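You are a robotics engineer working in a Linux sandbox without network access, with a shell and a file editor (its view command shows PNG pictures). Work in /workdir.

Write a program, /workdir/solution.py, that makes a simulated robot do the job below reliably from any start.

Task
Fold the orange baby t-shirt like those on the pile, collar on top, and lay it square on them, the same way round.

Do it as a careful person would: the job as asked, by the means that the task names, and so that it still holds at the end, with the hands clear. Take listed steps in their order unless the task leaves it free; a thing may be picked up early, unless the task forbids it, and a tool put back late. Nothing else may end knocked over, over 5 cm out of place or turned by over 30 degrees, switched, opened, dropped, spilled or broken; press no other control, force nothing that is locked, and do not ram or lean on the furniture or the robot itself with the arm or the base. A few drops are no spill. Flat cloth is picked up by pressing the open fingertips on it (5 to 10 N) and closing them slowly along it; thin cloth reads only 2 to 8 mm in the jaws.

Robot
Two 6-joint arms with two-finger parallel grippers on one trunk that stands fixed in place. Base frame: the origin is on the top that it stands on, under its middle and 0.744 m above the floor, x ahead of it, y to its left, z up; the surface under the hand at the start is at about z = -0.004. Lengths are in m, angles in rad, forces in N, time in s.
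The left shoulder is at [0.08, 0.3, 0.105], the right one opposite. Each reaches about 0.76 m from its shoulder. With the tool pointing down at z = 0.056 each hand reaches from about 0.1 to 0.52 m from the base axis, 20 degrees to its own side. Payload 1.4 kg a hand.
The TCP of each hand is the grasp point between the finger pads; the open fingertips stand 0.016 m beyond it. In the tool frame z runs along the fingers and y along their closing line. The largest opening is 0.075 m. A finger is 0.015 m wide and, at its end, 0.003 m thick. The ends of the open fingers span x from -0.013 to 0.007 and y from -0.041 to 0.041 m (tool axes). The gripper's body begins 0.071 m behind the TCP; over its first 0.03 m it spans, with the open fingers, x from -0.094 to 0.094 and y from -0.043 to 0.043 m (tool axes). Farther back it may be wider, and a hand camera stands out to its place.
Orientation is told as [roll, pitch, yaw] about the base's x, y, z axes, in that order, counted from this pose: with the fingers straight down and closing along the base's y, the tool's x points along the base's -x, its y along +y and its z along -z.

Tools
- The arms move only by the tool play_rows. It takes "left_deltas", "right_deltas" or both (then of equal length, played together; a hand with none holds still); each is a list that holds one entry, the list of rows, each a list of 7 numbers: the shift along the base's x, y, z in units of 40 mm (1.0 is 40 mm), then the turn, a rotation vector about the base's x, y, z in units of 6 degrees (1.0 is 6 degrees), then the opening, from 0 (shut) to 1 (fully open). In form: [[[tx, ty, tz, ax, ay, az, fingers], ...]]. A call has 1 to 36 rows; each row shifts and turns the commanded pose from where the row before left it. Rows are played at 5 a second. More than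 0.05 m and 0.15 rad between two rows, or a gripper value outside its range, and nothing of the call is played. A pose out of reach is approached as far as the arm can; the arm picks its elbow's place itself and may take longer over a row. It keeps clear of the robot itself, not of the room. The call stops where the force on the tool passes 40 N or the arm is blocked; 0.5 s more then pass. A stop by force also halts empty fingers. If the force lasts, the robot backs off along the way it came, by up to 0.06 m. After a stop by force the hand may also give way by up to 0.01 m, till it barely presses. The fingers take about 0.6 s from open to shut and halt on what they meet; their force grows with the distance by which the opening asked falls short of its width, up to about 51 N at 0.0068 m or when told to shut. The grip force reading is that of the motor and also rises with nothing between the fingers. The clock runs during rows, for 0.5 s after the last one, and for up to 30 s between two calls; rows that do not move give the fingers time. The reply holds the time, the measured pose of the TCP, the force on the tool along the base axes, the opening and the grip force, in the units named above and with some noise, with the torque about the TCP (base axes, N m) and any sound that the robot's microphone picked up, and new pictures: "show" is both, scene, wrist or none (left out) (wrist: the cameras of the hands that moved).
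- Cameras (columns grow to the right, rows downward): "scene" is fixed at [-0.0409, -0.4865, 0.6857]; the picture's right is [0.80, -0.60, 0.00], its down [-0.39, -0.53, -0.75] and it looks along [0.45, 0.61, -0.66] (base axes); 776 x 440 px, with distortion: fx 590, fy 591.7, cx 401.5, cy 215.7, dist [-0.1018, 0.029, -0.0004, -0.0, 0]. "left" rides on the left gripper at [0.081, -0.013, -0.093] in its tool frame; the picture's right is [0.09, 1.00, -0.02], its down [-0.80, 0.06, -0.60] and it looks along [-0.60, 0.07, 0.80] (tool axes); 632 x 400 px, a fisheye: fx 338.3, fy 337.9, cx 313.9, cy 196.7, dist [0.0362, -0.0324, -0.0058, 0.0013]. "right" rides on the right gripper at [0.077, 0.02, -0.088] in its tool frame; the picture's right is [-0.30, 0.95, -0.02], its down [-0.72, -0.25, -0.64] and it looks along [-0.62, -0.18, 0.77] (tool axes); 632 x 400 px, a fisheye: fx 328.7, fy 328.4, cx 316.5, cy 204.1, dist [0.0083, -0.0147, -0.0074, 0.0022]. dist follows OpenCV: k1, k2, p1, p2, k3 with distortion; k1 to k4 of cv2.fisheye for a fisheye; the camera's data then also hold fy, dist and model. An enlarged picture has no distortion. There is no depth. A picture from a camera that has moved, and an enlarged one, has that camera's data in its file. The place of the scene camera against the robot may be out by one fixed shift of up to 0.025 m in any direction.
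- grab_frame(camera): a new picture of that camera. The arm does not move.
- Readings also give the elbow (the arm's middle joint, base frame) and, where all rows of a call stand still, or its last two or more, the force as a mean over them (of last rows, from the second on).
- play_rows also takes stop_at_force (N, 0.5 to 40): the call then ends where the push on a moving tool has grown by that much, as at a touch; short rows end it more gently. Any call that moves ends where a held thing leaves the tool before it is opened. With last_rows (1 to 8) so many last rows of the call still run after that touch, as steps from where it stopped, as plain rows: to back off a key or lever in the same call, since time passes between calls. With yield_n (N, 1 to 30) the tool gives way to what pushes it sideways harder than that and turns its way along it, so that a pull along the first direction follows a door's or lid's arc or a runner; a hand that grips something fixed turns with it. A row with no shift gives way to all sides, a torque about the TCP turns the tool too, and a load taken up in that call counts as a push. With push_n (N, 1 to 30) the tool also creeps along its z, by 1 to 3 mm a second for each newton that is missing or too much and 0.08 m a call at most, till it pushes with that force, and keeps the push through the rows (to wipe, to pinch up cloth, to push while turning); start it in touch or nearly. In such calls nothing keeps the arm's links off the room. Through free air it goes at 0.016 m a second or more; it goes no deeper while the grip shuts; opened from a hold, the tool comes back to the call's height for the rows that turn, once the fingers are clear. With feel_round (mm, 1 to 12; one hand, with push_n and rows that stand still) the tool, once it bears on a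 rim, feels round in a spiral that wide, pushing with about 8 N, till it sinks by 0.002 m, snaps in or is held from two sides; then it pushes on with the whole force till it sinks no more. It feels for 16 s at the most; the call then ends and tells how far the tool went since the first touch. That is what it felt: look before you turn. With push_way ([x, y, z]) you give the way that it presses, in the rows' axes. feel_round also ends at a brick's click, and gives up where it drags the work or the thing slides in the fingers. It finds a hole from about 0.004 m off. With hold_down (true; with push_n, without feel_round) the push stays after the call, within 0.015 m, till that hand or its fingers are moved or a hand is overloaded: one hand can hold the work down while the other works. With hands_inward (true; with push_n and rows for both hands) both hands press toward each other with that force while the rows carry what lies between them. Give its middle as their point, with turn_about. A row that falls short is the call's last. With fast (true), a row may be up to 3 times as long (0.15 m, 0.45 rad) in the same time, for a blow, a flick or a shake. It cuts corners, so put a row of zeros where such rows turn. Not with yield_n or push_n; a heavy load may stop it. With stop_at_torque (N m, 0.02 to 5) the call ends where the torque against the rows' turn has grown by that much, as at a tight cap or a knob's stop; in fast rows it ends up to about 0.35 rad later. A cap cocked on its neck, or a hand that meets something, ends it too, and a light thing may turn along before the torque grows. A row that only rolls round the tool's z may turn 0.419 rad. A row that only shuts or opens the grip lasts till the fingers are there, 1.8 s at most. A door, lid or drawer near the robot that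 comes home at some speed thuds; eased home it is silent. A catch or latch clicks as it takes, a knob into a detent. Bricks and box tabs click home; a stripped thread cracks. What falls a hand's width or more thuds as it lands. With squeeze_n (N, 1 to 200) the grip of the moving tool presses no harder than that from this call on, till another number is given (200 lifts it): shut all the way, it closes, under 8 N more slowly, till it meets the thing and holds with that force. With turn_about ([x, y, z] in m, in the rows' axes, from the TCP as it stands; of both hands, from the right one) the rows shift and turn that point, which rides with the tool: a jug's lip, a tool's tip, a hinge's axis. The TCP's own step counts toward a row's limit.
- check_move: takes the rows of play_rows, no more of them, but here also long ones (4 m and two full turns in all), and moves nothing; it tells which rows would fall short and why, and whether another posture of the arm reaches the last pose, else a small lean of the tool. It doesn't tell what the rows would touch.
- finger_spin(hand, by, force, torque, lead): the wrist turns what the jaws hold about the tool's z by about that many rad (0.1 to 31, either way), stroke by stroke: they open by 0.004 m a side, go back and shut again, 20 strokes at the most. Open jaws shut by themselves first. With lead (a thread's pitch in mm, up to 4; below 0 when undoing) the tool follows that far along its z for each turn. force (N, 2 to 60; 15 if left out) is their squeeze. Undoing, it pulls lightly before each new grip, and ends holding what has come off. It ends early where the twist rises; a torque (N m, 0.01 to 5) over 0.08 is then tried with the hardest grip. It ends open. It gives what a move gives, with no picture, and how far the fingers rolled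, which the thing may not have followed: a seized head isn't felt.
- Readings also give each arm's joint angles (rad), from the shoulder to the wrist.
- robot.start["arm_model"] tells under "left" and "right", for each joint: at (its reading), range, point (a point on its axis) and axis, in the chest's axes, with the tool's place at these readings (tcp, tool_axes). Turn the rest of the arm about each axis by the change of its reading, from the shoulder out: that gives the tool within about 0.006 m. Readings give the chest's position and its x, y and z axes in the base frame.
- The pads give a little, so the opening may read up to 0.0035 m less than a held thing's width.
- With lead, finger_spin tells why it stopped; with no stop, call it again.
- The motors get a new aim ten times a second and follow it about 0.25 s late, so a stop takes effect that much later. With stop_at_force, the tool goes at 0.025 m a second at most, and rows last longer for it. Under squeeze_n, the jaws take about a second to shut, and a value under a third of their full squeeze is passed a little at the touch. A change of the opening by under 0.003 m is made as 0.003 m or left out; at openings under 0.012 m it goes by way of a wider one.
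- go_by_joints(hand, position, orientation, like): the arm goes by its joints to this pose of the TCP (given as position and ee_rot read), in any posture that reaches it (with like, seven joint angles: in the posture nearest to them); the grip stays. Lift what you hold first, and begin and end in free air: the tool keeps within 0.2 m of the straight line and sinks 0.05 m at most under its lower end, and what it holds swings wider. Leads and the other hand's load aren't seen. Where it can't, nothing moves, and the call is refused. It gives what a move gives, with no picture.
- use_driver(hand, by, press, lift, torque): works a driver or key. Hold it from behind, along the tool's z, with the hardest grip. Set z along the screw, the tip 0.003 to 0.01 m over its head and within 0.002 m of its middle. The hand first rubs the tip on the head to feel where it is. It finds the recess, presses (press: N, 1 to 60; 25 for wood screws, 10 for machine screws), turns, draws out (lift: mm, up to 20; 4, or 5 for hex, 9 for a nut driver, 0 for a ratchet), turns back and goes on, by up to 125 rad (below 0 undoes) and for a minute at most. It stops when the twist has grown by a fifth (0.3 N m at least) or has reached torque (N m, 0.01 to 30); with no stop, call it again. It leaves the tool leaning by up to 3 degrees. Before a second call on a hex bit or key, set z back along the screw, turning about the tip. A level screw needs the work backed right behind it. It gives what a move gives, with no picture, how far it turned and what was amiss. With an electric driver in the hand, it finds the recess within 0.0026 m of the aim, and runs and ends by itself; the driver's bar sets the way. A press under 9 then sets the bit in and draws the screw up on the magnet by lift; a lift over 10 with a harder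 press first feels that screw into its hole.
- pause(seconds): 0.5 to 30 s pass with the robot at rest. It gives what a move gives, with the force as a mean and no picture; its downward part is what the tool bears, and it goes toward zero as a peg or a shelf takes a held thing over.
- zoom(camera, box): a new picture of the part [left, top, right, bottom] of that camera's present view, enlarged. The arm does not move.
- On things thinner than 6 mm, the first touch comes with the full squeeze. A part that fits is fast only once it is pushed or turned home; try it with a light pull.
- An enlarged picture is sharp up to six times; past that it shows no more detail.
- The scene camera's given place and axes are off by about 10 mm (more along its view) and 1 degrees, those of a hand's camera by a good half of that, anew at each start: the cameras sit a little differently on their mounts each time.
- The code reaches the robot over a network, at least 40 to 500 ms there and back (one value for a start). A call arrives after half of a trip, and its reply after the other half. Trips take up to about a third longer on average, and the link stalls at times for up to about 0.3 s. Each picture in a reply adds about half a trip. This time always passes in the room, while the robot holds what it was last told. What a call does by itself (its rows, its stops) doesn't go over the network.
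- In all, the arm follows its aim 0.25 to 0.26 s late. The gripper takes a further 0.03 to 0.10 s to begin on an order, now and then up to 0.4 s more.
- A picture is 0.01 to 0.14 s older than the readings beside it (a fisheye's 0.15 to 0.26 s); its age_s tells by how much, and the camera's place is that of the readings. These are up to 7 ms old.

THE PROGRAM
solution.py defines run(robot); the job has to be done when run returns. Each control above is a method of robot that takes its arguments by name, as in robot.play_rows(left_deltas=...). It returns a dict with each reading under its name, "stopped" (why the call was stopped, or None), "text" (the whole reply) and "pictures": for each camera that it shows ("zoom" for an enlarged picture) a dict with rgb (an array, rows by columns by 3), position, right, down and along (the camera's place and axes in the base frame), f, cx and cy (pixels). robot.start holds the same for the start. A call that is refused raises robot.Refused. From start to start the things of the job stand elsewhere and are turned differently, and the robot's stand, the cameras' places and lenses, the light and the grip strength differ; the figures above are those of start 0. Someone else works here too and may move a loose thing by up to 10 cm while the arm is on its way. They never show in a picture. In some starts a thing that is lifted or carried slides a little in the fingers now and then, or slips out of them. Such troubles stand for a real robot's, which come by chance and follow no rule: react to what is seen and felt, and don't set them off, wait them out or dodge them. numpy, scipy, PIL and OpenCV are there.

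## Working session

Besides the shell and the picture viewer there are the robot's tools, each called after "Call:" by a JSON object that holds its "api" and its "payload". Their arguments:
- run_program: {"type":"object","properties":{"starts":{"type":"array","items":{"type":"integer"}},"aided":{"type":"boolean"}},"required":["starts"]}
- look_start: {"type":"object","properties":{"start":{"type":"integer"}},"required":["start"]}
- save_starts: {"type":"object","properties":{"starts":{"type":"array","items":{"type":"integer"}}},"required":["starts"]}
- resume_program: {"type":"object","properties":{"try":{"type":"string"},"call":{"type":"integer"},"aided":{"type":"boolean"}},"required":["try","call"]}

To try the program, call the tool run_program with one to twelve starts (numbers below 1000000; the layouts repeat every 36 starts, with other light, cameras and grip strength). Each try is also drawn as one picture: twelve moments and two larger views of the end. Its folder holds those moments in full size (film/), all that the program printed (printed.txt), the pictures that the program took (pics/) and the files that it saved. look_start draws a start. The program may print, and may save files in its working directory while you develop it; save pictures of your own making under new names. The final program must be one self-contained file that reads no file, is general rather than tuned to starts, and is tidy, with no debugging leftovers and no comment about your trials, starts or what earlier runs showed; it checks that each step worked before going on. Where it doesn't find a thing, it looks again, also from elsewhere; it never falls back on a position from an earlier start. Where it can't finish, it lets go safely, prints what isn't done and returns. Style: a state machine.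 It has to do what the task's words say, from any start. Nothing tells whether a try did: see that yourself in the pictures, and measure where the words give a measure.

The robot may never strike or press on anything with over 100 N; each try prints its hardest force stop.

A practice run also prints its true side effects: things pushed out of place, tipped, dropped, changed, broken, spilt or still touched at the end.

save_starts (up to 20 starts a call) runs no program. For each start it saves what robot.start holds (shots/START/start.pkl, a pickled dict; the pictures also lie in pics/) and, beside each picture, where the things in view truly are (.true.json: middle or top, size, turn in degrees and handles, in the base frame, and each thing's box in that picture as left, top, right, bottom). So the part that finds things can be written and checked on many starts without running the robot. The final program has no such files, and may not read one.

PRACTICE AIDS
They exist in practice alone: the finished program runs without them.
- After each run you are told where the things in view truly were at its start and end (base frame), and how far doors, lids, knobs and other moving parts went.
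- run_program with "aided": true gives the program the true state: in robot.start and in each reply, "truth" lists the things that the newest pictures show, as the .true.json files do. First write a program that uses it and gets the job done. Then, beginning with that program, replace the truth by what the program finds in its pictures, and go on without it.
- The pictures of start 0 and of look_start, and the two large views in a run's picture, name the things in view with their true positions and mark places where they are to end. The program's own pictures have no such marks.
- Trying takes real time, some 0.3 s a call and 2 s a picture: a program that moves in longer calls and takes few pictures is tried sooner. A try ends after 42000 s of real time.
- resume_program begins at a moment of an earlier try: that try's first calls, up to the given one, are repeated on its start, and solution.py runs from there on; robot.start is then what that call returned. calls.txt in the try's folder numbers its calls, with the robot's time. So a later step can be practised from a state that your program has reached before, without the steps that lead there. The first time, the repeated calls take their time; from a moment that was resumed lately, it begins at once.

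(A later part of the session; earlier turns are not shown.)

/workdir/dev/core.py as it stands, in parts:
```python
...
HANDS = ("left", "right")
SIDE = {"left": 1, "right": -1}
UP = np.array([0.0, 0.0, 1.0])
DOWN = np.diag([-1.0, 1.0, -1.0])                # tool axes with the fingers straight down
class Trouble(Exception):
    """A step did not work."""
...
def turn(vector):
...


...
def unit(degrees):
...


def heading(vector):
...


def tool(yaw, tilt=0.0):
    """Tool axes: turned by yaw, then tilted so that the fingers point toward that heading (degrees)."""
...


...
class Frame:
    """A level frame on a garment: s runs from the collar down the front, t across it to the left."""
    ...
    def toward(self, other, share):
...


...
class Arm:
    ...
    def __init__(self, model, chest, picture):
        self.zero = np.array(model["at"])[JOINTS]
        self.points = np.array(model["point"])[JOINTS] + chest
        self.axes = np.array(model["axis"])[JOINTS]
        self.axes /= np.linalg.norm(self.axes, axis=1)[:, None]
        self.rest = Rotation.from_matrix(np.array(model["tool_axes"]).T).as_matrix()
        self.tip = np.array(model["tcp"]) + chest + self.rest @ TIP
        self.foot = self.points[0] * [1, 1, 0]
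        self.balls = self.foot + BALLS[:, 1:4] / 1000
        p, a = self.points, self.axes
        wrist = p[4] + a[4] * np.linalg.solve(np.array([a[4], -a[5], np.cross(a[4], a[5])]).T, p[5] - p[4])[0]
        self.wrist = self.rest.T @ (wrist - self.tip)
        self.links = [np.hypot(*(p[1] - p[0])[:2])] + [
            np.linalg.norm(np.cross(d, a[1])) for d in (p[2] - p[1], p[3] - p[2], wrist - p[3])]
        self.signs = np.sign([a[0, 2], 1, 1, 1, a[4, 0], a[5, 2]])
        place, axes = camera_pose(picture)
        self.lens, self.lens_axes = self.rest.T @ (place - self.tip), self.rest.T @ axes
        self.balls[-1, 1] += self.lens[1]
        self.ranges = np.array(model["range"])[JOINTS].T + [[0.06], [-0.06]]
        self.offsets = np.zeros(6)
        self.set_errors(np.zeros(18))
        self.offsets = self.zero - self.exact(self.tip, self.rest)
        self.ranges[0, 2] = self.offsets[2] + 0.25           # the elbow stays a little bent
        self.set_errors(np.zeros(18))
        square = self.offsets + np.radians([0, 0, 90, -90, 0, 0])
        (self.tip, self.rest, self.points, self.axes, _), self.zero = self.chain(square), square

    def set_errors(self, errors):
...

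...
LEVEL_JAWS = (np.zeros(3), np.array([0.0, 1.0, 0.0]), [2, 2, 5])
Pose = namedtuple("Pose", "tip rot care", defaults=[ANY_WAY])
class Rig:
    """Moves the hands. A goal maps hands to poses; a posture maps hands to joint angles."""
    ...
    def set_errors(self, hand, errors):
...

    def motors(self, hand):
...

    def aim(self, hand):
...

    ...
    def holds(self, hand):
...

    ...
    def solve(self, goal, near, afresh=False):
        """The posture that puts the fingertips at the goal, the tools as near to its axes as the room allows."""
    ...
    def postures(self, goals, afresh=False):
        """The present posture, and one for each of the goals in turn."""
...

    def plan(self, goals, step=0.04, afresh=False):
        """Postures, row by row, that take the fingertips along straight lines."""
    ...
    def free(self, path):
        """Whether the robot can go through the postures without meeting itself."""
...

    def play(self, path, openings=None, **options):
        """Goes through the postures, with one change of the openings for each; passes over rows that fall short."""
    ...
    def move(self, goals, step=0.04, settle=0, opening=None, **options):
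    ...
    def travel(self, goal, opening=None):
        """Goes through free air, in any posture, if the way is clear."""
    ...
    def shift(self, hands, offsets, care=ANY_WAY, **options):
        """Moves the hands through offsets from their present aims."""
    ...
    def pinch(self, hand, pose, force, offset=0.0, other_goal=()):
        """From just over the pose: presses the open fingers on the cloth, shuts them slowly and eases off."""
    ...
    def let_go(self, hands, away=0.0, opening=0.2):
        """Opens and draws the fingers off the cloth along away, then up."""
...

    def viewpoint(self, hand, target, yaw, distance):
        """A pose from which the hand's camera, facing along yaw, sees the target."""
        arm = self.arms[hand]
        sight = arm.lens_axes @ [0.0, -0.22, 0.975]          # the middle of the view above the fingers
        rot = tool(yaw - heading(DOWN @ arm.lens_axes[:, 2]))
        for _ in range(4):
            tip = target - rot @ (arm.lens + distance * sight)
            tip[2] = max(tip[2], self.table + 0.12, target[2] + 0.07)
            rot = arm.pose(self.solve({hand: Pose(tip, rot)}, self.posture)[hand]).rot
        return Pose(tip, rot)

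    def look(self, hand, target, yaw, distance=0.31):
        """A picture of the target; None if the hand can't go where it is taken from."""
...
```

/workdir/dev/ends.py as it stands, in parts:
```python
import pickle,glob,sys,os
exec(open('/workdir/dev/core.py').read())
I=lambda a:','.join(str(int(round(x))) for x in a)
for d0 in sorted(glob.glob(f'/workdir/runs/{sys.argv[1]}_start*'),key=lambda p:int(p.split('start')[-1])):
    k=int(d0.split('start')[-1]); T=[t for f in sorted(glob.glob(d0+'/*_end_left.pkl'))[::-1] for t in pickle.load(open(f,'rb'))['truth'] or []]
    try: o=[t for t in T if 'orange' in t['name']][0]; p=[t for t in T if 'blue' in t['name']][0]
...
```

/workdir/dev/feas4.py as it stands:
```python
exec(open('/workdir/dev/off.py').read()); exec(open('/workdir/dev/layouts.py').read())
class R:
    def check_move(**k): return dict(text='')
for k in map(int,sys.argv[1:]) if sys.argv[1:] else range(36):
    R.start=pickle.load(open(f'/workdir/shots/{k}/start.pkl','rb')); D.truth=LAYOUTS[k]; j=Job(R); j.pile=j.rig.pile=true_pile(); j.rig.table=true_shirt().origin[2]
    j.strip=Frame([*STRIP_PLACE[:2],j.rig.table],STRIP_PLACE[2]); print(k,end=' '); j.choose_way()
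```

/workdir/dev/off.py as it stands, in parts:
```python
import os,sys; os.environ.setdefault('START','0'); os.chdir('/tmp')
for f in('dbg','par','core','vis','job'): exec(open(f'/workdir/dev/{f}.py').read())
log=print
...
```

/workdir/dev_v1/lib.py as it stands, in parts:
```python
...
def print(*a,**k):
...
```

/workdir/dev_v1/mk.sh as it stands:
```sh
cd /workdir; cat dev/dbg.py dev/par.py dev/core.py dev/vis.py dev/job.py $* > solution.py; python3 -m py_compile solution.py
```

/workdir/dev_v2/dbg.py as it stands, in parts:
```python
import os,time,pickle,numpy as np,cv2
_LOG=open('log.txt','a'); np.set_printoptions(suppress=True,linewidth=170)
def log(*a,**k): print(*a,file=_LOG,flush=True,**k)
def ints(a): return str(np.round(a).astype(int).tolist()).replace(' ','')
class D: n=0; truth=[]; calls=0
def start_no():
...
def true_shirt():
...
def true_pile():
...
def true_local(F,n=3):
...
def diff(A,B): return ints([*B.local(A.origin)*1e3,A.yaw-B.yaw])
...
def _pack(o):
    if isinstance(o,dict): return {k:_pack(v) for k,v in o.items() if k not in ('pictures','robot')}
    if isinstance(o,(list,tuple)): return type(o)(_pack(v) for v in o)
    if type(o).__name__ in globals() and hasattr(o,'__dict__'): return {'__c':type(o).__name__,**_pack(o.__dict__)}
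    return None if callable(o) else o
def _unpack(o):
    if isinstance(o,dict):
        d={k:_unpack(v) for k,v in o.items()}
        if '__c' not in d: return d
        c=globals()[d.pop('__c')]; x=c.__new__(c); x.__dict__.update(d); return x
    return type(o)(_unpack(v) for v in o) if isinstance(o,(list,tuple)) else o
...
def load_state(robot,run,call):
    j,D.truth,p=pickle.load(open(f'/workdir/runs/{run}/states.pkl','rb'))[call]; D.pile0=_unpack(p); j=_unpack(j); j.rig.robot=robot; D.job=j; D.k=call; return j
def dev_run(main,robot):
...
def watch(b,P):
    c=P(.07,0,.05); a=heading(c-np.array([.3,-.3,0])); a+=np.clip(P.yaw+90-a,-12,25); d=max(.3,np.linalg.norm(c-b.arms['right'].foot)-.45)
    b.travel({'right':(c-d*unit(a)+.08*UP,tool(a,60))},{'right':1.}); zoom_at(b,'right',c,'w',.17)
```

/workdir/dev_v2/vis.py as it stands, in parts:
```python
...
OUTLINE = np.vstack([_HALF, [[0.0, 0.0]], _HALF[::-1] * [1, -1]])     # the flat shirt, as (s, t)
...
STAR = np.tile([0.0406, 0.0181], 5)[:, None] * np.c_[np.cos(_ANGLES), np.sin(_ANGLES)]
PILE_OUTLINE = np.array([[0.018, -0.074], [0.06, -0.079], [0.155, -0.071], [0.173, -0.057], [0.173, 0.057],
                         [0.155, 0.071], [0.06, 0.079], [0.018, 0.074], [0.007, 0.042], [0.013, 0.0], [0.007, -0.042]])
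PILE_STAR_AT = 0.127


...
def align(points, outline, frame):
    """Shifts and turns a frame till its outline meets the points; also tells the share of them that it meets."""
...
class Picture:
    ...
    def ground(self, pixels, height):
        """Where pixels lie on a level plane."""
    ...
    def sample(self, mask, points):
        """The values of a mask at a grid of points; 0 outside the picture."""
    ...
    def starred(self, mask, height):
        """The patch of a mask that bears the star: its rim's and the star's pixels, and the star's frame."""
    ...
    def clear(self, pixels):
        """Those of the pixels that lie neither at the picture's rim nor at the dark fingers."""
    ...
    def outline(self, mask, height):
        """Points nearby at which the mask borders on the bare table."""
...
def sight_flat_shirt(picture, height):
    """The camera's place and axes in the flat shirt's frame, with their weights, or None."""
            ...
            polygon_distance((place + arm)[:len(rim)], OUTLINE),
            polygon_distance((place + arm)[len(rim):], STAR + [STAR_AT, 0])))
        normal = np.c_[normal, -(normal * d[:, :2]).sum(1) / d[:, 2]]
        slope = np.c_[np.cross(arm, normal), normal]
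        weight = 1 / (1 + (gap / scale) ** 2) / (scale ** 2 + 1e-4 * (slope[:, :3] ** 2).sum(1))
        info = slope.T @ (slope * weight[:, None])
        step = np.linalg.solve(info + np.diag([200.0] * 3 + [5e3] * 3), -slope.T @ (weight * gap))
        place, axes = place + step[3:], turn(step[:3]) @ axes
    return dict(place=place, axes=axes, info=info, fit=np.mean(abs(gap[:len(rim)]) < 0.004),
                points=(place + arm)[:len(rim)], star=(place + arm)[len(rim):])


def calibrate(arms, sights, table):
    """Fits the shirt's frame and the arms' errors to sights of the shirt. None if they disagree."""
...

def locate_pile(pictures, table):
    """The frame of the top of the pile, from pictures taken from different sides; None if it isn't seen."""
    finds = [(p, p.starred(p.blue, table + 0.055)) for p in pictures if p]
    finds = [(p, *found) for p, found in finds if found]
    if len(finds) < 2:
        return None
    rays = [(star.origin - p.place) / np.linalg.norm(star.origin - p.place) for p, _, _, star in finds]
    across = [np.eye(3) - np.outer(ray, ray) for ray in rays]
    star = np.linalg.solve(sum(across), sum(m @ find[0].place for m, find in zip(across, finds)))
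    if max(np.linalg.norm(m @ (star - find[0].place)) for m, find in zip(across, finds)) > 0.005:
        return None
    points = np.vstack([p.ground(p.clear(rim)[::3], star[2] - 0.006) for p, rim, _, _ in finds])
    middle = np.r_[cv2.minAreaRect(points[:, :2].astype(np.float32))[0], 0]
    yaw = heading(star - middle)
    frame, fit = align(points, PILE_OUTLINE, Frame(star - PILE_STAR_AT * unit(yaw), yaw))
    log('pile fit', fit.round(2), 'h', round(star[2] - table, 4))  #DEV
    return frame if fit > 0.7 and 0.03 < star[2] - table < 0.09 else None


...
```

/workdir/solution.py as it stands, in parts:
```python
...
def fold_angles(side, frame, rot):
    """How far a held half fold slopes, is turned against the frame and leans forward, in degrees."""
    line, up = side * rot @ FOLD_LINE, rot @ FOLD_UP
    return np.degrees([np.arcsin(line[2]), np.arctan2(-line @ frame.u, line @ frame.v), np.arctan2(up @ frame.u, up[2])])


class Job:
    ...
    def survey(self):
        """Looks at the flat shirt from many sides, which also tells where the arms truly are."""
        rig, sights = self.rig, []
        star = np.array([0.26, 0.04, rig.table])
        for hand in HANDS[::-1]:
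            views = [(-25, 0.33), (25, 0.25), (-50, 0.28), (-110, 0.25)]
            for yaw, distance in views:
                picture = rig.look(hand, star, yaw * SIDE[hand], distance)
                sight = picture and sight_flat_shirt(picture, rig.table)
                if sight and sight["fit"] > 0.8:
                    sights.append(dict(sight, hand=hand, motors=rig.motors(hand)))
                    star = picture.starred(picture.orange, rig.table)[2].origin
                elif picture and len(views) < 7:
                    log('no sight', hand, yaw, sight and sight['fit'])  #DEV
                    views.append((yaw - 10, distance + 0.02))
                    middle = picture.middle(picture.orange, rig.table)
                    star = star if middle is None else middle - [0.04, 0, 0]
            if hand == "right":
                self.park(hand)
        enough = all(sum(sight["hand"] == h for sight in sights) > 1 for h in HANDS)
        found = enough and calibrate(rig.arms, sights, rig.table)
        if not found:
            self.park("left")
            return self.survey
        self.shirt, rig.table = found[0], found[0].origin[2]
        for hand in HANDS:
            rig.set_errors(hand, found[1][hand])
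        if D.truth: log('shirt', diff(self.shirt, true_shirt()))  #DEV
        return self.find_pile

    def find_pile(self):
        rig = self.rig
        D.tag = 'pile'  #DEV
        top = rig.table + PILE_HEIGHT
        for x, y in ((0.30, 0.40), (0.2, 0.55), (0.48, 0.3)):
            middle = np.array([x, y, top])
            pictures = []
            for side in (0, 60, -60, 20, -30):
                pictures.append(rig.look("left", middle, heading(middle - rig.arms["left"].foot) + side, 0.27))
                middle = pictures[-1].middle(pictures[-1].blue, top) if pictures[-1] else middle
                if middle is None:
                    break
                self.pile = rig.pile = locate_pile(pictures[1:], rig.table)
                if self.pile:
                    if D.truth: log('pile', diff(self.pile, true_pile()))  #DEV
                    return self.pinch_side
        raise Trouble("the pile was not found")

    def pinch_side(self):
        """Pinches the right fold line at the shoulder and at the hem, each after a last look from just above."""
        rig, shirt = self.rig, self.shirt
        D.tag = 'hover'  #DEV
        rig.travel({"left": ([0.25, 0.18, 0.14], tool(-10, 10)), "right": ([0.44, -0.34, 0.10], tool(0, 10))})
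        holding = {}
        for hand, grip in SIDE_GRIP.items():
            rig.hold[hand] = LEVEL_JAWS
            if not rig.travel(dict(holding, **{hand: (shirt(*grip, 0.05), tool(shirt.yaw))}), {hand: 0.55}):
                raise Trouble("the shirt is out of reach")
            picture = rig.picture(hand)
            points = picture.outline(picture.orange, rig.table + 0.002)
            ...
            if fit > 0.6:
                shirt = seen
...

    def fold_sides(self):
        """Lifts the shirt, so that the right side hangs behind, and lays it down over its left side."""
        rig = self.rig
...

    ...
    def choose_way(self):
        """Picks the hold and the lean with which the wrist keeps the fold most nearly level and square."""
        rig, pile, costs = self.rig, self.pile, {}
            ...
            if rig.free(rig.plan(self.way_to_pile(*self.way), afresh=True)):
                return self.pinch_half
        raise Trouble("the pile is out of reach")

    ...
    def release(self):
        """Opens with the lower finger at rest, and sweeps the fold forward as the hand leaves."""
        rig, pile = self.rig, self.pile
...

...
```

```bash
cd /workdir && python3 - <<'E'
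c=open('dev/core.py').read()
a=c.index("    def viewpoint(self")
c=c[:a]+'''    def look(self, hand, pose):
        """The picture from that pose; None if the hand can't go there."""
        return self.picture(hand) if self.travel({hand: pose}, None if self.holds(hand) else {hand: 1.0}) else None

    def facing(self, hand, target, yaw, distance):
        """An easy pose in which the camera sees the target, facing along yaw."""
        arm = self.arms[hand]
        rot = tool(yaw - heading(DOWN @ arm.lens_axes[:, 2]))
        for _ in range(4):
            tip = target - rot @ (arm.lens + distance * arm.sight)
            tip[2] = max(tip[2], self.table + 0.12)
            rot = arm.pose(self.solve({hand: Pose(tip, rot)}, self.posture)[hand]).rot
        return Pose(tip, rot)

    def above(self, hand, target, bearing, aside, height):
        """A pose in which the camera looks down on the target; it faces away from the arm's foot at bearing 0."""
        arm = self.arms[hand]
        yaw = heading(target - arm.foot) + bearing
        view = aside * unit(yaw) + 0.03 * unit(yaw - bearing) - height * UP
        rot = tool(yaw - heading(DOWN @ arm.lens_axes[:, 2]))
        axis = np.cross(rot @ arm.sight, view)
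        rot = turn(axis / np.linalg.norm(axis) * np.arctan2(np.linalg.norm(axis), rot @ arm.sight @ view)) @ rot
        return Pose(target - view - rot @ arm.lens, rot, (arm.lens, arm.sight, [3, 3, 3]))
'''
c=c.replace('''        self.balls[-1, 1] += self.lens[1]
''','''        self.sight = self.lens_axes @ [0.0, -0.22, 0.975]    # the middle of the view above the fingers
        self.balls[-1, 1] += self.lens[1]
''')
open('dev/core.py','w').write(c)
v=open('dev/vis.py').read()
a=v.index("def locate_pile")
v=v[:a]+'''def locate_folded(pictures, colour, height):
    """The frame on top of a folded shirt, from pictures taken from different sides; None if they don't show one."""
    finds = [(p, p.starred(getattr(p, colour), height)) for p in pictures if p]
    finds = [(p, *found) for p, found in finds if found]
    if len(finds) < 2:
        return None
    rays = [(star.origin - p.place) / np.linalg.norm(star.origin - p.place) for p, _, _, star in finds]
    across = [np.eye(3) - np.outer(ray, ray) for ray in rays]
    prior = 0.1 * np.outer(UP, UP)
    star = np.linalg.solve(sum(across) + prior,
                           sum(m @ find[0].place for m, find in zip(across, finds)) + prior @ (height * UP))
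    miss = max(np.linalg.norm(m @ (star - find[0].place)) for m, find in zip(across, finds))
    points = np.vstack([p.ground(p.clear(rim)[::3], star[2] - 0.008) for p, rim, _, _ in finds])
    middle = np.r_[cv2.minAreaRect(points[:, :2].astype(np.float32))[0], 0]
    yaw = heading(star - middle)
    frame, fit = align(points, FOLDED_OUTLINE, Frame(star - FOLDED_STAR_AT * unit(yaw), yaw))
    log('pile fit', colour, len(finds), fit.round(2), 'dh', round((star[2] - height) * 1e3), 'miss', round(miss * 1e3, 1))  #DEV
    return frame if fit > 0.65 and miss < 0.008 else None


def measure_strip(picture, table, yaw):
    """The frame on the middle line of the shirt with its sides folded under; None if the picture shows no such strip."""
    points = picture.outline(picture.orange, table + 0.006)
    if len(points) < 60:
        return None
    centre, sides, angle = cv2.minAreaRect(points[:, :2].astype(np.float32))
    rough = Frame([*centre, table], yaw + (angle + 90 * (sides[0] > sides[1]) - yaw) % 180 - 90)
    local = rough.local(points)
    edges = [local[(abs(local[:, 0] - 0.02) < 0.12) & (side * local[:, 1] > 0.03)] for side in (1, -1)]
    if min(map(len, edges)) < 25:
        return None
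    left, right = (np.array(theilslopes(edge[:, 1], edge[:, 0])[:2]) for edge in edges)
    slope, offset = (left + right) / 2
    middle = Frame(rough(0, offset), rough.yaw + np.degrees(slope))
    s, t, _ = middle.local(points).T
    ends = [s[(abs(t) < 0.03) & (side * s > 0.11)] for side in (-1, 1)]
    if min(map(len, ends)) < 3:
        return None
    neck, hem = map(np.median, ends)
    log('strip', ints([(hem - neck) * 1e3, *np.polyval(left - right, [-.11, 0, .15]) * 1e3]), D.truth and true_local(Frame(middle(neck, 0), middle.yaw), 2))  #DEV
    if not (0.29 < hem - neck < 0.38 and 0.11 < left[1] - right[1] < 0.2):
        return None
    return Frame(middle((neck + hem - STRIP_LENGTH) / 2, 0), middle.yaw)


def overhang(picture, mask, frame, height):
    """How far a mask reaches out over a folded shirt at the collar, the right, the fold and the left, or None."""
    s, t = np.mgrid[-0.12:0.3:0.003, -0.2:0.2:0.003]
    seen = cv2.morphologyEx(picture.sample(mask, frame(s[..., None], t[..., None], height)), cv2.MORPH_OPEN, np.ones((3, 3)))
    if seen.sum() < 60:
        return None
    points = np.c_[s[seen > 0], t[seen > 0]]
    return np.r_[FOLDED_BOX[0] - points.min(0), points.max(0) - FOLDED_BOX[1]]
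'''
v=v.replace("PILE_OUTLINE = np.array([[0.018, -0.074], [0.06, -0.079], [0.155, -0.071], [0.173, -0.057], [0.173, 0.057],\n                         ","FOLDED_OUTLINE = np.array([[0.018, -0.074], [0.06, -0.079], [0.155, -0.071], [0.173, -0.057], [0.173, 0.057],\n                           ")
v=v.replace("PILE_STAR_AT = 0.127\n","FOLDED_BOX = np.array([[0.0, -0.0815], [0.178, 0.0815]])\nFOLDED_STAR_AT = 0.127\nSTRIP_LENGTH = 0.336\n")
v=v.replace(""", fit=np.mean(abs(gap[:len(rim)]) < 0.004),
                points=(place + arm)[:len(rim)], star=(place + arm)[len(rim):])""",", fit=np.mean(abs(gap[:len(rim)]) < 0.004))")
open('dev/vis.py','w').write(v)
E
cat > dev/job.py <<'E'


# ---------------------------------------------------------------- the job

TRIES = 4                                        # how often a state may be entered
PILE_HEIGHT, SHIRT_HEIGHT = 0.055, 0.03          # usual heights of the pile and of the folded shirt
PILE_PLACES = ((0.33, 0.42), (0.25, 0.55), (0.5, 0.3))               # where to look for the pile

# The side folds. Ways are (s, t, z) in the frame in which the strip is laid.
SIDE_GRIP = {"left": (0.026, -0.077), "right": (0.324, -0.063)}      # on the flat shirt's right fold line
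STRIP_PLACE, STRIP_YAW = (0.16, 0.075), -22                          # where neither arm is in the other's way
SIDE_WAY = {
    "left": [(0.022, 0.0, 0.25), (0.022, -0.07, 0.315), (0.022, -0.07, 0.287), (0.022, 0.03, 0.195),
             (0.022, 0.086, 0.157), (0.022, -0.001, 0.082), (0.022, -0.041, 0.04), (0.022, -0.076, 0.012)],
    "right": [(0.328, 0.0, 0.25), (0.328, -0.07, 0.315), (0.328, -0.09, 0.285), (0.32, -0.04, 0.195),
              (0.328, 0.073, 0.131), (0.328, 0.017, 0.068), (0.328, -0.028, 0.032), (0.328, -0.063, 0.012)]}

# The half fold. Ways are (s, z, lean) in the frame on top of the pile.
HALF_GRIP = (0.165, 0.05)                        # s and t of the fingertips on the strip
EDGE_TILT = -36                                  # lays the fingers' long edges along the fold
FOLD_LINE, _, FOLD_UP = tool(0, EDGE_TILT) * [[-1], [1], [1]]
SPOUT = 0.027                                    # how far held cloth stands out of the jaws before it hangs
HANGER = -HALF_GRIP[1] * FOLD_LINE - SPOUT * FOLD_UP                 # the point that it hangs from, in the tool frame
SQUARE_FOLD = (HANGER, FOLD_LINE, [2, 2, 2])
LEVEL_FOLD = (HANGER, FOLD_LINE, [0.6, 0.6, 2])
# The hanging ends are lowered behind the pile and drawn over its edge; where there's no room they are set down on it.
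DRAW_OVER = np.array([(-0.045, 0.18, 0), (-0.045, 0.125, 0), (-0.03, 0.108, 0), (0.035, 0.103, 0), (0.1, 0.08, 15)])
SET_DOWN = np.array([(0.05, 0.18, -20), (0.003, 0.17, -25), (-0.007, 0.135, -30), (0.058, 0.11, -25), (0.118, 0.063, 0)])
LAY_END = np.array([(0.155, 0.06, -80), (0.161, 0.04, -40), (0.155, 0.022, 0), (0.143, 0.03, 40), (0.134, 0.045, 80)])
Way = namedtuple("Way", "side lean knots")


def half_hold(side, frame, s, z, lean=0.0, care=SQUARE_FOLD):
    """The pose from which the half fold hangs at s and z, with the fingers pointing to a side and leaning forward."""
    rot = turn(np.radians(lean) * frame.v) @ tool(frame.yaw - 90 * side, EDGE_TILT)
    return Pose(frame(s, 0, z - SPOUT * np.cos(np.radians(lean))) - rot @ HANGER, rot, care)


def fold_angles(side, frame, rot):
    """How far a held half fold slopes, is turned against the frame and leans forward, in degrees."""
    line, up = side * rot @ FOLD_LINE, rot @ FOLD_UP
    return np.degrees([np.arcsin(line[2]), np.arctan2(-line @ frame.u, line @ frame.v), np.arctan2(up @ frame.u, up[2])])


def left_goals(poses):
    return [{"left": pose} for pose in poses]


class Job:
    """The state machine. Each state does one step, checks it and returns the next state."""

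    def __init__(self, robot):
        self.rig = Rig(robot)
        self.shirt = self.strip = self.pile = self.way = None
        self.visits = Counter()
        self.resume = self.survey                # where to go on from with empty hands
        self.undone = "the shirt is neither folded nor on the pile"
        D.job = self  #DEV

    def run(self):
        state = self.survey
        while state:
            self.visits[state.__name__] += 1
            D.tag = state.__name__  #DEV
            if self.visits[state.__name__] > TRIES:
                print(f"The step '{state.__name__}' does not work.")
                state = self.finish
            try:
                state = state()
            except (Trouble, self.rig.robot.Refused, ValueError) as trouble:
                print(f"Trouble in the step '{state.__name__}': {trouble}")
                log('?? ' + traceback.format_exc())  #DEV
                state = None if state == self.finish else self.recover
        print(f"Not done: {self.undone}." if self.undone else "The shirt is folded and lies on the pile.")

    # ---- helpers

    def park(self, hand):
        self.rig.travel({hand: Pose(np.array([0.33, 0.18 * SIDE[hand] - 0.12, 0.15]), tool(0, 10))})

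    def lift_poses(self, way):
        """Lift the half fold off the table and carry it to over the pile."""
        strip = Frame(self.strip(HALF_GRIP[0], 0), self.strip.yaw)
        under = Frame(self.pile(0.1, 0) * [1, 1, 0] + strip.origin * UP, self.pile.yaw)
        top = self.pile.origin[2] - strip.origin[2] + 0.185
        return [half_hold(way.side, strip.toward(under, f), 0, z, way.lean * f, LEVEL_FOLD)
                for f, z in zip(np.r_[0, 0, np.linspace(0, 1, 6)], [0.05, 0.11, 0.19] + 5 * [top])]

    def lay_poses(self, way, last_lean=25):
        """Lay the hanging shirt down from the collar to the fold."""
        poses = [half_hold(way.side, self.pile, s, z, way.lean + lean, LEVEL_FOLD if z > 0.175 or s < -0.04 else SQUARE_FOLD)
                 for s, z, lean in way.knots]
        lean = way.lean + last_lean
        s, z = (np.interp(lean, LAY_END[:, 2], LAY_END[:, i]) for i in (0, 1))
        return poses + [half_hold(way.side, Frame(self.pile(s, -0.005 * way.side), self.pile.yaw), 0, z, lean)]

    def fold_errors(self, way, poses):
        """The fold's angles against the pile, as the wrist can manage them along the poses."""
        arm = self.rig.arms["left"]
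        return np.array([fold_angles(way.side, self.pile, arm.pose(posture["left"]).rot)
                         for posture in self.rig.postures(left_goals(poses), afresh=True)[1:]])

    def put_down(self):
        """Lays what the hands hold back where it was taken, and lifts them clear."""
        rig = self.rig
        holding = [h for h in HANDS if rig.holds(h)]
        if holding and self.resume == self.survey:
            rise = min(max(rig.tip(h)[2] for h in holding) - rig.table, 0.2)
            rig.move([{h: Pose(self.shirt(*SIDE_GRIP[h], 0.012) + f * rise * (self.shirt.v + UP), tool(self.shirt.yaw))
                       for h in holding} for f in (0.7, 0)], step=0.02)
        elif holding and self.resume == self.check_strip:
            tip = rig.tip("left")
            rig.move(left_goals([half_hold(self.way.side, self.strip, HALF_GRIP[0] + ahead, z) for ahead, z in (
                (0, tip[2] - rig.table), (min(tip[2] - rig.table, 0.14), 0.02))]), step=0.02)
        low = [h for h in HANDS if h in holding or rig.tip(h)[2] < rig.table + 0.04]
        if low:
            rig.let_go(low, opening=0.6)

    # ---- states

    def survey(self):
        """Looks at the flat shirt from many sides, which also tells where the arms truly are."""
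        rig, sights = self.rig, []
        star = np.array([0.26, 0.04, rig.table])
        for hand in HANDS[::-1]:
            views = [(-25, 0.33), (25, 0.25), (-50, 0.28), (-110, 0.25)]
            for yaw, distance in views:
                bearing = (yaw - 7 * (self.visits["survey"] - 1)) * SIDE[hand]
                picture = rig.look(hand, rig.facing(hand, star, bearing, distance))
                sight = picture and sight_flat_shirt(picture, rig.table)
                if sight and sight["fit"] > 0.8:
                    sights.append(dict(sight, hand=hand, motors=rig.motors(hand)))
                    star = picture.starred(picture.orange, rig.table)[2].origin
                elif len(views) < 7:
                    log('no sight', hand, yaw, bool(picture), sight and sight['fit'])  #DEV
                    views.append((yaw / 2 - 10, distance + 0.02))
                    middle = picture and picture.middle(picture.orange, rig.table)
                    star = star if middle is None else middle - [0.04, 0, 0]
            if hand == "right":
                self.park(hand)
        enough = all(sum(sight["hand"] == h for sight in sights) > 1 for h in HANDS)
        found = enough and calibrate(rig.arms, sights, rig.table)
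        rig.travel({"left": Pose(np.array([0.25, 0.18, 0.14]), tool(-10, 10)),
                    "right": Pose(np.array([0.44, -0.34, 0.1]), tool(0, 10))})
        if not found:
            return self.survey
        self.shirt, rig.table = found[0], found[0].origin[2]
        for hand in HANDS:
            rig.set_errors(hand, found[1][hand])
        if D.truth: log('shirt', diff(self.shirt, true_shirt()))  #DEV
        return self.pinch_side

    def pinch_side(self):
        """Pinches the right fold line at the shoulder and at the hem, each after a last look from just above."""
        rig, holding = self.rig, {}
        for hand, grip in SIDE_GRIP.items():
            if not rig.holds(hand):
                hover = Pose(self.shirt(*grip, 0.05), tool(self.shirt.yaw), LEVEL_JAWS)
                if not rig.travel(dict(holding, **{hand: hover}), {hand: 0.55}):
                    raise Trouble("the shirt is out of reach")
                picture = rig.picture(hand)
                points = picture.outline(picture.orange, rig.table + 0.002)
                seen, fit = align(points[np.linalg.norm(points - self.shirt(*grip), axis=1) < 0.2], OUTLINE, self.shirt)
                log('again', hand[0], round(fit, 2), ints((self.shirt.local(seen(*grip))[:2] - grip) * 1e3), round(seen.yaw - self.shirt.yaw))  #DEV
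                if fit < 0.45 or np.linalg.norm(seen(*grip) - self.shirt(*grip)) > 0.045:
                    raise Trouble("the shirt is no longer where it was")
                self.shirt = seen
                force = min(7 + self.visits["pinch_side"], 10)
                if rig.pinch(hand, Pose(seen(*grip), tool(seen.yaw), LEVEL_JAWS), force, other_goal=holding) < 0.0022:
                    rig.let_go([hand], opening=0.55)
                    return self.pinch_side
            holding[hand] = rig.aim(hand)
        return self.fold_sides

    def fold_sides(self):
        """Lifts the shirt, so that the right side hangs behind, and lays it down over its left side."""
        rig = self.rig
        strip = Frame([*STRIP_PLACE, rig.table], STRIP_YAW)
        halfway = self.shirt.toward(strip, 0.5)
        goals = [{h: Pose(halfway(SIDE_WAY[h][0][0], -0.05, 0.11), tool(halfway.yaw)) for h in HANDS}]
        goals += [{h: Pose(strip(*knot), tool(strip.yaw)) for h, knot in zip(HANDS, knots)}
                  for knots in zip(*SIDE_WAY.values())]
        rig.move(goals[:3], step=0.025, settle=2)
        if not all(map(rig.holds, HANDS)):
            raise Trouble("the shirt slipped out")
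        rig.move(goals[3:], step=0.02)
        self.strip, self.resume = strip, self.find_pile
        self.undone = "the shirt's sides are folded, but it is not on the pile"
        rig.let_go(HANDS, -0.015 * strip.v)
        self.park("right")
        return self.find_pile

    def find_pile(self):
        """Looks at the pile from two sides; with the shirt in the hand, from beside it."""
        rig, carrying = self.rig, self.rig.holds("left")
        top = rig.table + PILE_HEIGHT
        for place in PILE_PLACES:
            middle, pictures = self.pile(0.089, 0) if carrying else np.array([*place, top]), []
            for bearing, aside, height in ((-100, 0.0, 0.3), (-100, 0.09, 0.26), (100, 0.09, 0.26),
                                           (70, 0.13, 0.24), (-70, 0.13, 0.24)):
                if carrying:
                    beside = Frame(middle - (height - 0.09) * self.way.side * self.pile.v, self.pile.yaw)
                    pose = half_hold(self.way.side, beside, np.sign(bearing) * aside, 0.19, 0, LEVEL_FOLD)
                else:
                    pose = rig.above("left", middle, bearing, aside, height)
                pictures.append(rig.look("left", pose))
                middle = pictures[-1].middle(pictures[-1].blue, top) if pictures[-1] else middle
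                if middle is None:
                    break
                pile = locate_folded(pictures[1:], "blue", top)
                if pile:
                    self.pile = rig.pile = pile
                    if D.truth: log('pile', diff(self.pile, true_pile()))  #DEV
                    return self.choose_way if carrying else self.check_strip
        return self.find_pile

    def check_strip(self):
        """Finds the strip's middle line, and checks that it is as long and as narrow as it should be."""
        rig = self.rig
        self.resume = self.check_strip
        middle = self.strip(STRIP_LENGTH / 2, 0)
        for bearing, distance in ((-90, 0.31), (-75, 0.34), (-105, 0.36)):
            picture = rig.look("left", rig.facing("left", middle, self.strip.yaw + bearing, distance))
            strip = picture and measure_strip(picture, rig.table, self.strip.yaw)
            if strip:
                self.strip = strip
                return self.choose_way
            seen = picture and picture.middle(picture.orange, rig.table)
            middle = middle if seen is None else seen
        return self.check_strip

    def choose_way(self):
        """Picks the hold and the lean with which the wrist keeps the fold most nearly level and square."""
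        rig, carrying, ways = self.rig, self.rig.holds("left"), []
        s, t, _ = self.pile.local(rig.arms["left"].foot)
        roomy = np.hypot(max(-0.085 - s, 0), max(abs(t) - 0.08, 0)) > 0.045
        for side, lean in ((1, 0), (1, -60), (-1, 0), (-1, 30)):
            if carrying and side != self.way.side:
                continue
            way = Way(side, lean, (DRAW_OVER if roomy else SET_DOWN).copy())
            slopes, turns, leans = self.fold_errors(way, self.lift_poses(way) + self.lay_poses(way))[-6:].T
            cost = (np.average(np.hypot(slopes, turns), weights=[1, 1, 2, 4, 6, 6]) - 0.5 * side
                    + 0.08 * np.maximum(-leans[-2:], 0).mean() + 0.01 * abs(leans).mean())
            way.knots[:2, 0] -= roomy * 0.045 * abs(np.sin(np.radians(turns[0])))      # a turned fold needs more room
            for ahead in (0, 0.01, 0.02):
                ways.append((cost + 200 * ahead, way._replace(knots=way.knots + [ahead, 0, 0])))
        for _, way in sorted(ways, key=lambda entry: entry[0]):
            log('way', way.side, way.lean, 'd' if roomy else 't', round(way.knots[-1, 0] * 1e3), round(_, 1), ints(self.fold_errors(way, self.lift_poses(way) + self.lay_poses(way))[-7:]))  #DEV
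            poses = self.lift_poses(way)[-1 if carrying else 0:] + self.lay_poses(way)
            if rig.free(rig.plan(left_goals(poses), afresh=not carrying)):
                self.way = way
                return self.carry if carrying else self.pinch_half
        raise Trouble("the pile is out of reach")

    def pinch_half(self):
        """Pinches all layers across the middle of the strip, with the tips and the heels of the fingers."""
        rig, strip, side = self.rig, self.strip, self.way.side
        picture = rig.look("left", half_hold(side, strip, HALF_GRIP[0], 0.06))
        if not picture:
            raise Trouble("the shirt is out of reach")
        s, t, _ = strip.local(picture.outline(picture.orange, rig.table + 0.006)).T
        astray = np.minimum(abs(abs(t) - 0.073), abs(abs(s - STRIP_LENGTH / 2) - STRIP_LENGTH / 2)) > 0.022
        log('hover', len(s), round(astray.sum() / max(len(s), 1), 2))  #DEV
        if len(s) < 20 or astray.mean() > 0.25:
            return self.check_strip
        width = rig.pinch("left", half_hold(side, strip, HALF_GRIP[0], 0), 20, -0.04 * side * strip.v)
        if width < (0.005 if self.visits["pinch_half"] < 3 else 0.002):
            rig.let_go(["left"], opening=1.0)
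            return self.check_strip
        return self.carry

    def carry(self):
        """Lifts the shirt, which folds it in half, takes it over the pile and sees whether that is still there."""
        rig, poses = self.rig, self.lift_poses(self.way)
        nearest = np.argmin([np.linalg.norm(pose.tip - rig.tip("left")) for pose in poses])
        rig.move(left_goals(poses[nearest:]), step=0.025, settle=2)
        if not rig.holds("left"):
            raise Trouble("the shirt slipped out")
        picture = rig.picture("left")
        beyond = overhang(picture, picture.blue, self.pile, -0.005)
        log('hang', beyond is not None and ints(beyond * 1e3), D.truth and true_local(Frame(rig.tip('left') - HALF_GRIP[1] * self.way.side * self.pile.v, self.pile.yaw)))  #DEV
        in_place = beyond is not None and beyond.max() < 0.02
        return self.lay if in_place or self.visits["carry"] > 1 else self.find_pile

    def lay(self):
        rig, way = self.rig, self.way
        lean = self.fold_errors(way, [rig.aim("left")] + self.lay_poses(way))[-1, 2]
        rig.move(left_goals(self.lay_poses(way, lean - way.lean)), step=0.02)
        self.resume, self.undone = self.check_stack, "the shirt is on the pile, but was not seen to lie square on it"
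        return self.release

    def release(self):
        """Opens with the lower finger at rest, and sweeps the fold forward as the hand leaves."""
        rig, forward = self.rig, self.pile.u
        tip, rot, _ = rig.aim("left")
        rise = 0.019 * rot[:, 1] * rot[2, 1] + 0.002 * UP
        path = rig.postures(left_goals([Pose(tip + f * rise, rot, SQUARE_FOLD) for f in (0.25, 0.5, 0.75, 1)]))
        rig.play(path[1:], [{"left": opening} for opening in (0.15, 0.275, 0.4, 0.5)])
        rig.shift(["left"], [s * forward + z * UP for s, z in ((0.02, 0.008), (0.06, 0.014), (0.08, 0.07), (0.06, 0.13))],
                  SQUARE_FOLD, step=0.015)
        return self.check_stack

    def check_stack(self):
        """Sees from above whether the shirt's print is on top and its edges are over those of the pile."""
        rig, pile = self.rig, self.pile
        rig.pile = Frame(pile(0, 0, SHIRT_HEIGHT), pile.yaw)
        for bearing in (-100, 100):
            picture = rig.look("left", rig.above("left", rig.pile(0.089, 0), bearing * self.way.side, 0, 0.28))
            if picture:
                edges = overhang(picture, picture.orange, pile, SHIRT_HEIGHT / 2)
                star = picture.starred(picture.orange, rig.pile.origin[2])
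                log('seen', edges is not None and ints(edges * 1e3), star and ints(pile.local(star[2].origin) * 1e3))  #DEV
                if D.truth: log('end', true_local(true_pile(), 2), 'blue', diff(true_pile(), D.pile0))  #DEV
                if star and edges is not None and abs(edges).max() < 0.025:
                    self.undone = None
                    break
        return self.finish

    def recover(self):
        """Goes on with what the hands still hold, or else puts it down and looks again."""
        if self.resume == self.survey and all(map(self.rig.holds, HANDS)):
            return self.fold_sides
        if self.resume == self.check_strip and self.rig.holds("left"):
            return self.carry
        if self.resume == self.check_stack and self.rig.holds("left"):
            return self.release
        self.put_down()
        return self.resume

    def finish(self):
        self.put_down()
        for hand in HANDS[::-1]:
            self.park(hand)


def run(robot):
    Job(robot).run()
E
cat > dev/par.py <<'E'
_V={}
for _v,_ks in _V.items():
    if start_no() in _ks: exec(_v); log(_v)
main=run
def run(robot): dev_run(main,robot)
E
sed -i 's/^import os,time,pickle/import traceback,os,time,pickle/' dev/dbg.py
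python3 - <<'E'
d=open('/workdir/dev/dbg.py').read()
d=d.replace("    if isinstance(o,(list,tuple)): return type(o)(_pack(v) for v in o)\n","    if hasattr(o,'_fields'): return {'__n':type(o).__name__,'v':_pack(list(o))}\n    if isinstance(o,(list,tuple)): return type(o)(_pack(v) for v in o)\n    if hasattr(o,'__self__'): return {'__m':o.__name__}\n")
d=d.replace("        if '__c' not in d: return d\n","        if '__n' in d: return globals()[d['__n']](*d['v'])\n        if '__c' not in d: return d\n")
d=d.replace("j.rig.robot=robot;","j.rig.robot=robot; j.visits=Counter(j.visits); j.resume=getattr(j,j.resume['__m']);")
d=d.replace("{'right':(c-d*unit(a)+.08*UP,tool(a,60))}","{'right':Pose(c-d*unit(a)+.08*UP,tool(a,60))}")
open('/workdir/dev/dbg.py','w').write(d)
E
echo 'cd /workdir; cat dev/dbg.py dev/core.py dev/vis.py dev/job.py dev/par.py $* > solution.py; python3 -m py_compile solution.py' > dev/mk.sh
echo "cd /workdir; cat dev/core.py dev/vis.py dev/job.py | grep -v '#DEV' > solution.py; python3 -m py_compile solution.py" > dev/final.sh
sed -i "s/('dbg','par','core','vis','job')/('dbg','core','vis','job')/" dev/off.py; sed -i 's/STRIP_PLACE\[:2\]/STRIP_PLACE/; s/STRIP_PLACE\[2\]/STRIP_YAW/' dev/feas4.py; sed -i 's/_end_left/_check_stack_left/' dev/ends.py
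bash dev/mk.sh; python3 dev/feas4.py 0 1 3 5 7 10 11 12 14 15 16 18 19 20 21 22 26 32
```

```text
0 way -1 0 d 100 3.3 [[0,2,-14],[12,22,-22],[11,29,-4],[2,1,-21],[0,0,0],[0,0,9],[0,0,16]]
1 way 1 0 d 100 3.3 [[0,5,3],[2,23,7],[2,18,27],[6,4,42],[2,2,35],[1,1,25],[0,0,25]]
3 way 1 0 d 100 5.6 [[0,10,7],[3,36,8],[3,29,28],[9,4,52],[5,4,43],[1,1,40],[0,1,31]]
5 way -1 0 t 118 5.7 [[0,5,-24],[1,13,-37],[21,19,-25],[23,17,-19],[0,0,-25],[0,0,0],[0,0,18]]
7 way -1 0 d 100 1.2 [[0,0,-1],[-1,-9,-10],[0,-3,6],[0,0,5],[0,0,0],[0,0,15],[0,0,25]]
10 way 1 -60 d 100 5.9 [[0,1,-66],[0,2,-78],[0,2,-78],[0,0,-77],[0,0,-72],[0,0,-67],[0,0,-61]]
11 way 1 -60 d 100 11.0 [[0,2,-81],[0,11,-87],[0,11,-87],[0,8,-87],[0,0,-86],[0,0,-81],[-5,6,-74]]
12 way 1 0 t 118 0.1 [[0,-1,-7],[0,0,-20],[-5,-2,-13],[-2,0,-8],[0,0,-25],[0,0,0],[0,0,25]]
14 way 1 0 d 100 2.5 [[0,0,0],[3,27,-2],[3,20,18],[4,3,34],[1,1,21],[0,0,15],[0,0,25]]
15 way 1 0 d 100 4.8 [[0,4,3],[4,45,-1],[5,36,15],[11,7,30],[2,2,32],[0,0,18],[0,0,25]]
16 way 1 0 d 100 8.5 [[1,16,4],[5,62,7],[7,50,26],[13,1,64],[8,3,49],[2,1,47],[1,1,35]]
18 way 1 0 d 100 15.5 [[3,41,7],[4,83,5],[7,76,15],[15,29,69],[11,9,75],[6,0,74],[1,1,70]]
19 way 1 -60 d 100 6.0 [[0,1,-68],[0,2,-82],[0,2,-82],[0,0,-81],[0,0,-75],[0,0,-68],[0,1,-61]]
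20 way -1 0 d 100 3.9 [[0,2,-14],[11,8,-32],[17,7,-20],[13,5,-13],[0,0,0],[0,0,13],[0,0,23]]
21 way 1 0 t 118 3.7 [[0,-4,-21],[-1,-9,-35],[-18,-16,-23],[-20,-14,-18],[0,0,-25],[0,0,0],[0,0,21]]
22 way 1 0 t 118 2.8 [[0,-4,-20],[-5,-20,-13],[-12,-1,-31],[-14,3,-27],[0,0,-25],[0,0,0],[0,0,25]]
26 way 1 0 d 100 4.7 [[0,7,5],[3,38,3],[4,30,23],[9,4,44],[3,2,39],[1,1,29],[0,0,25]]
32 way 1 0 d 100 1.7 [[0,-2,-13],[-12,-25,-17],[-7,-24,-8],[-1,0,-15],[0,0,0],[0,0,9],[0,0,16]]
```

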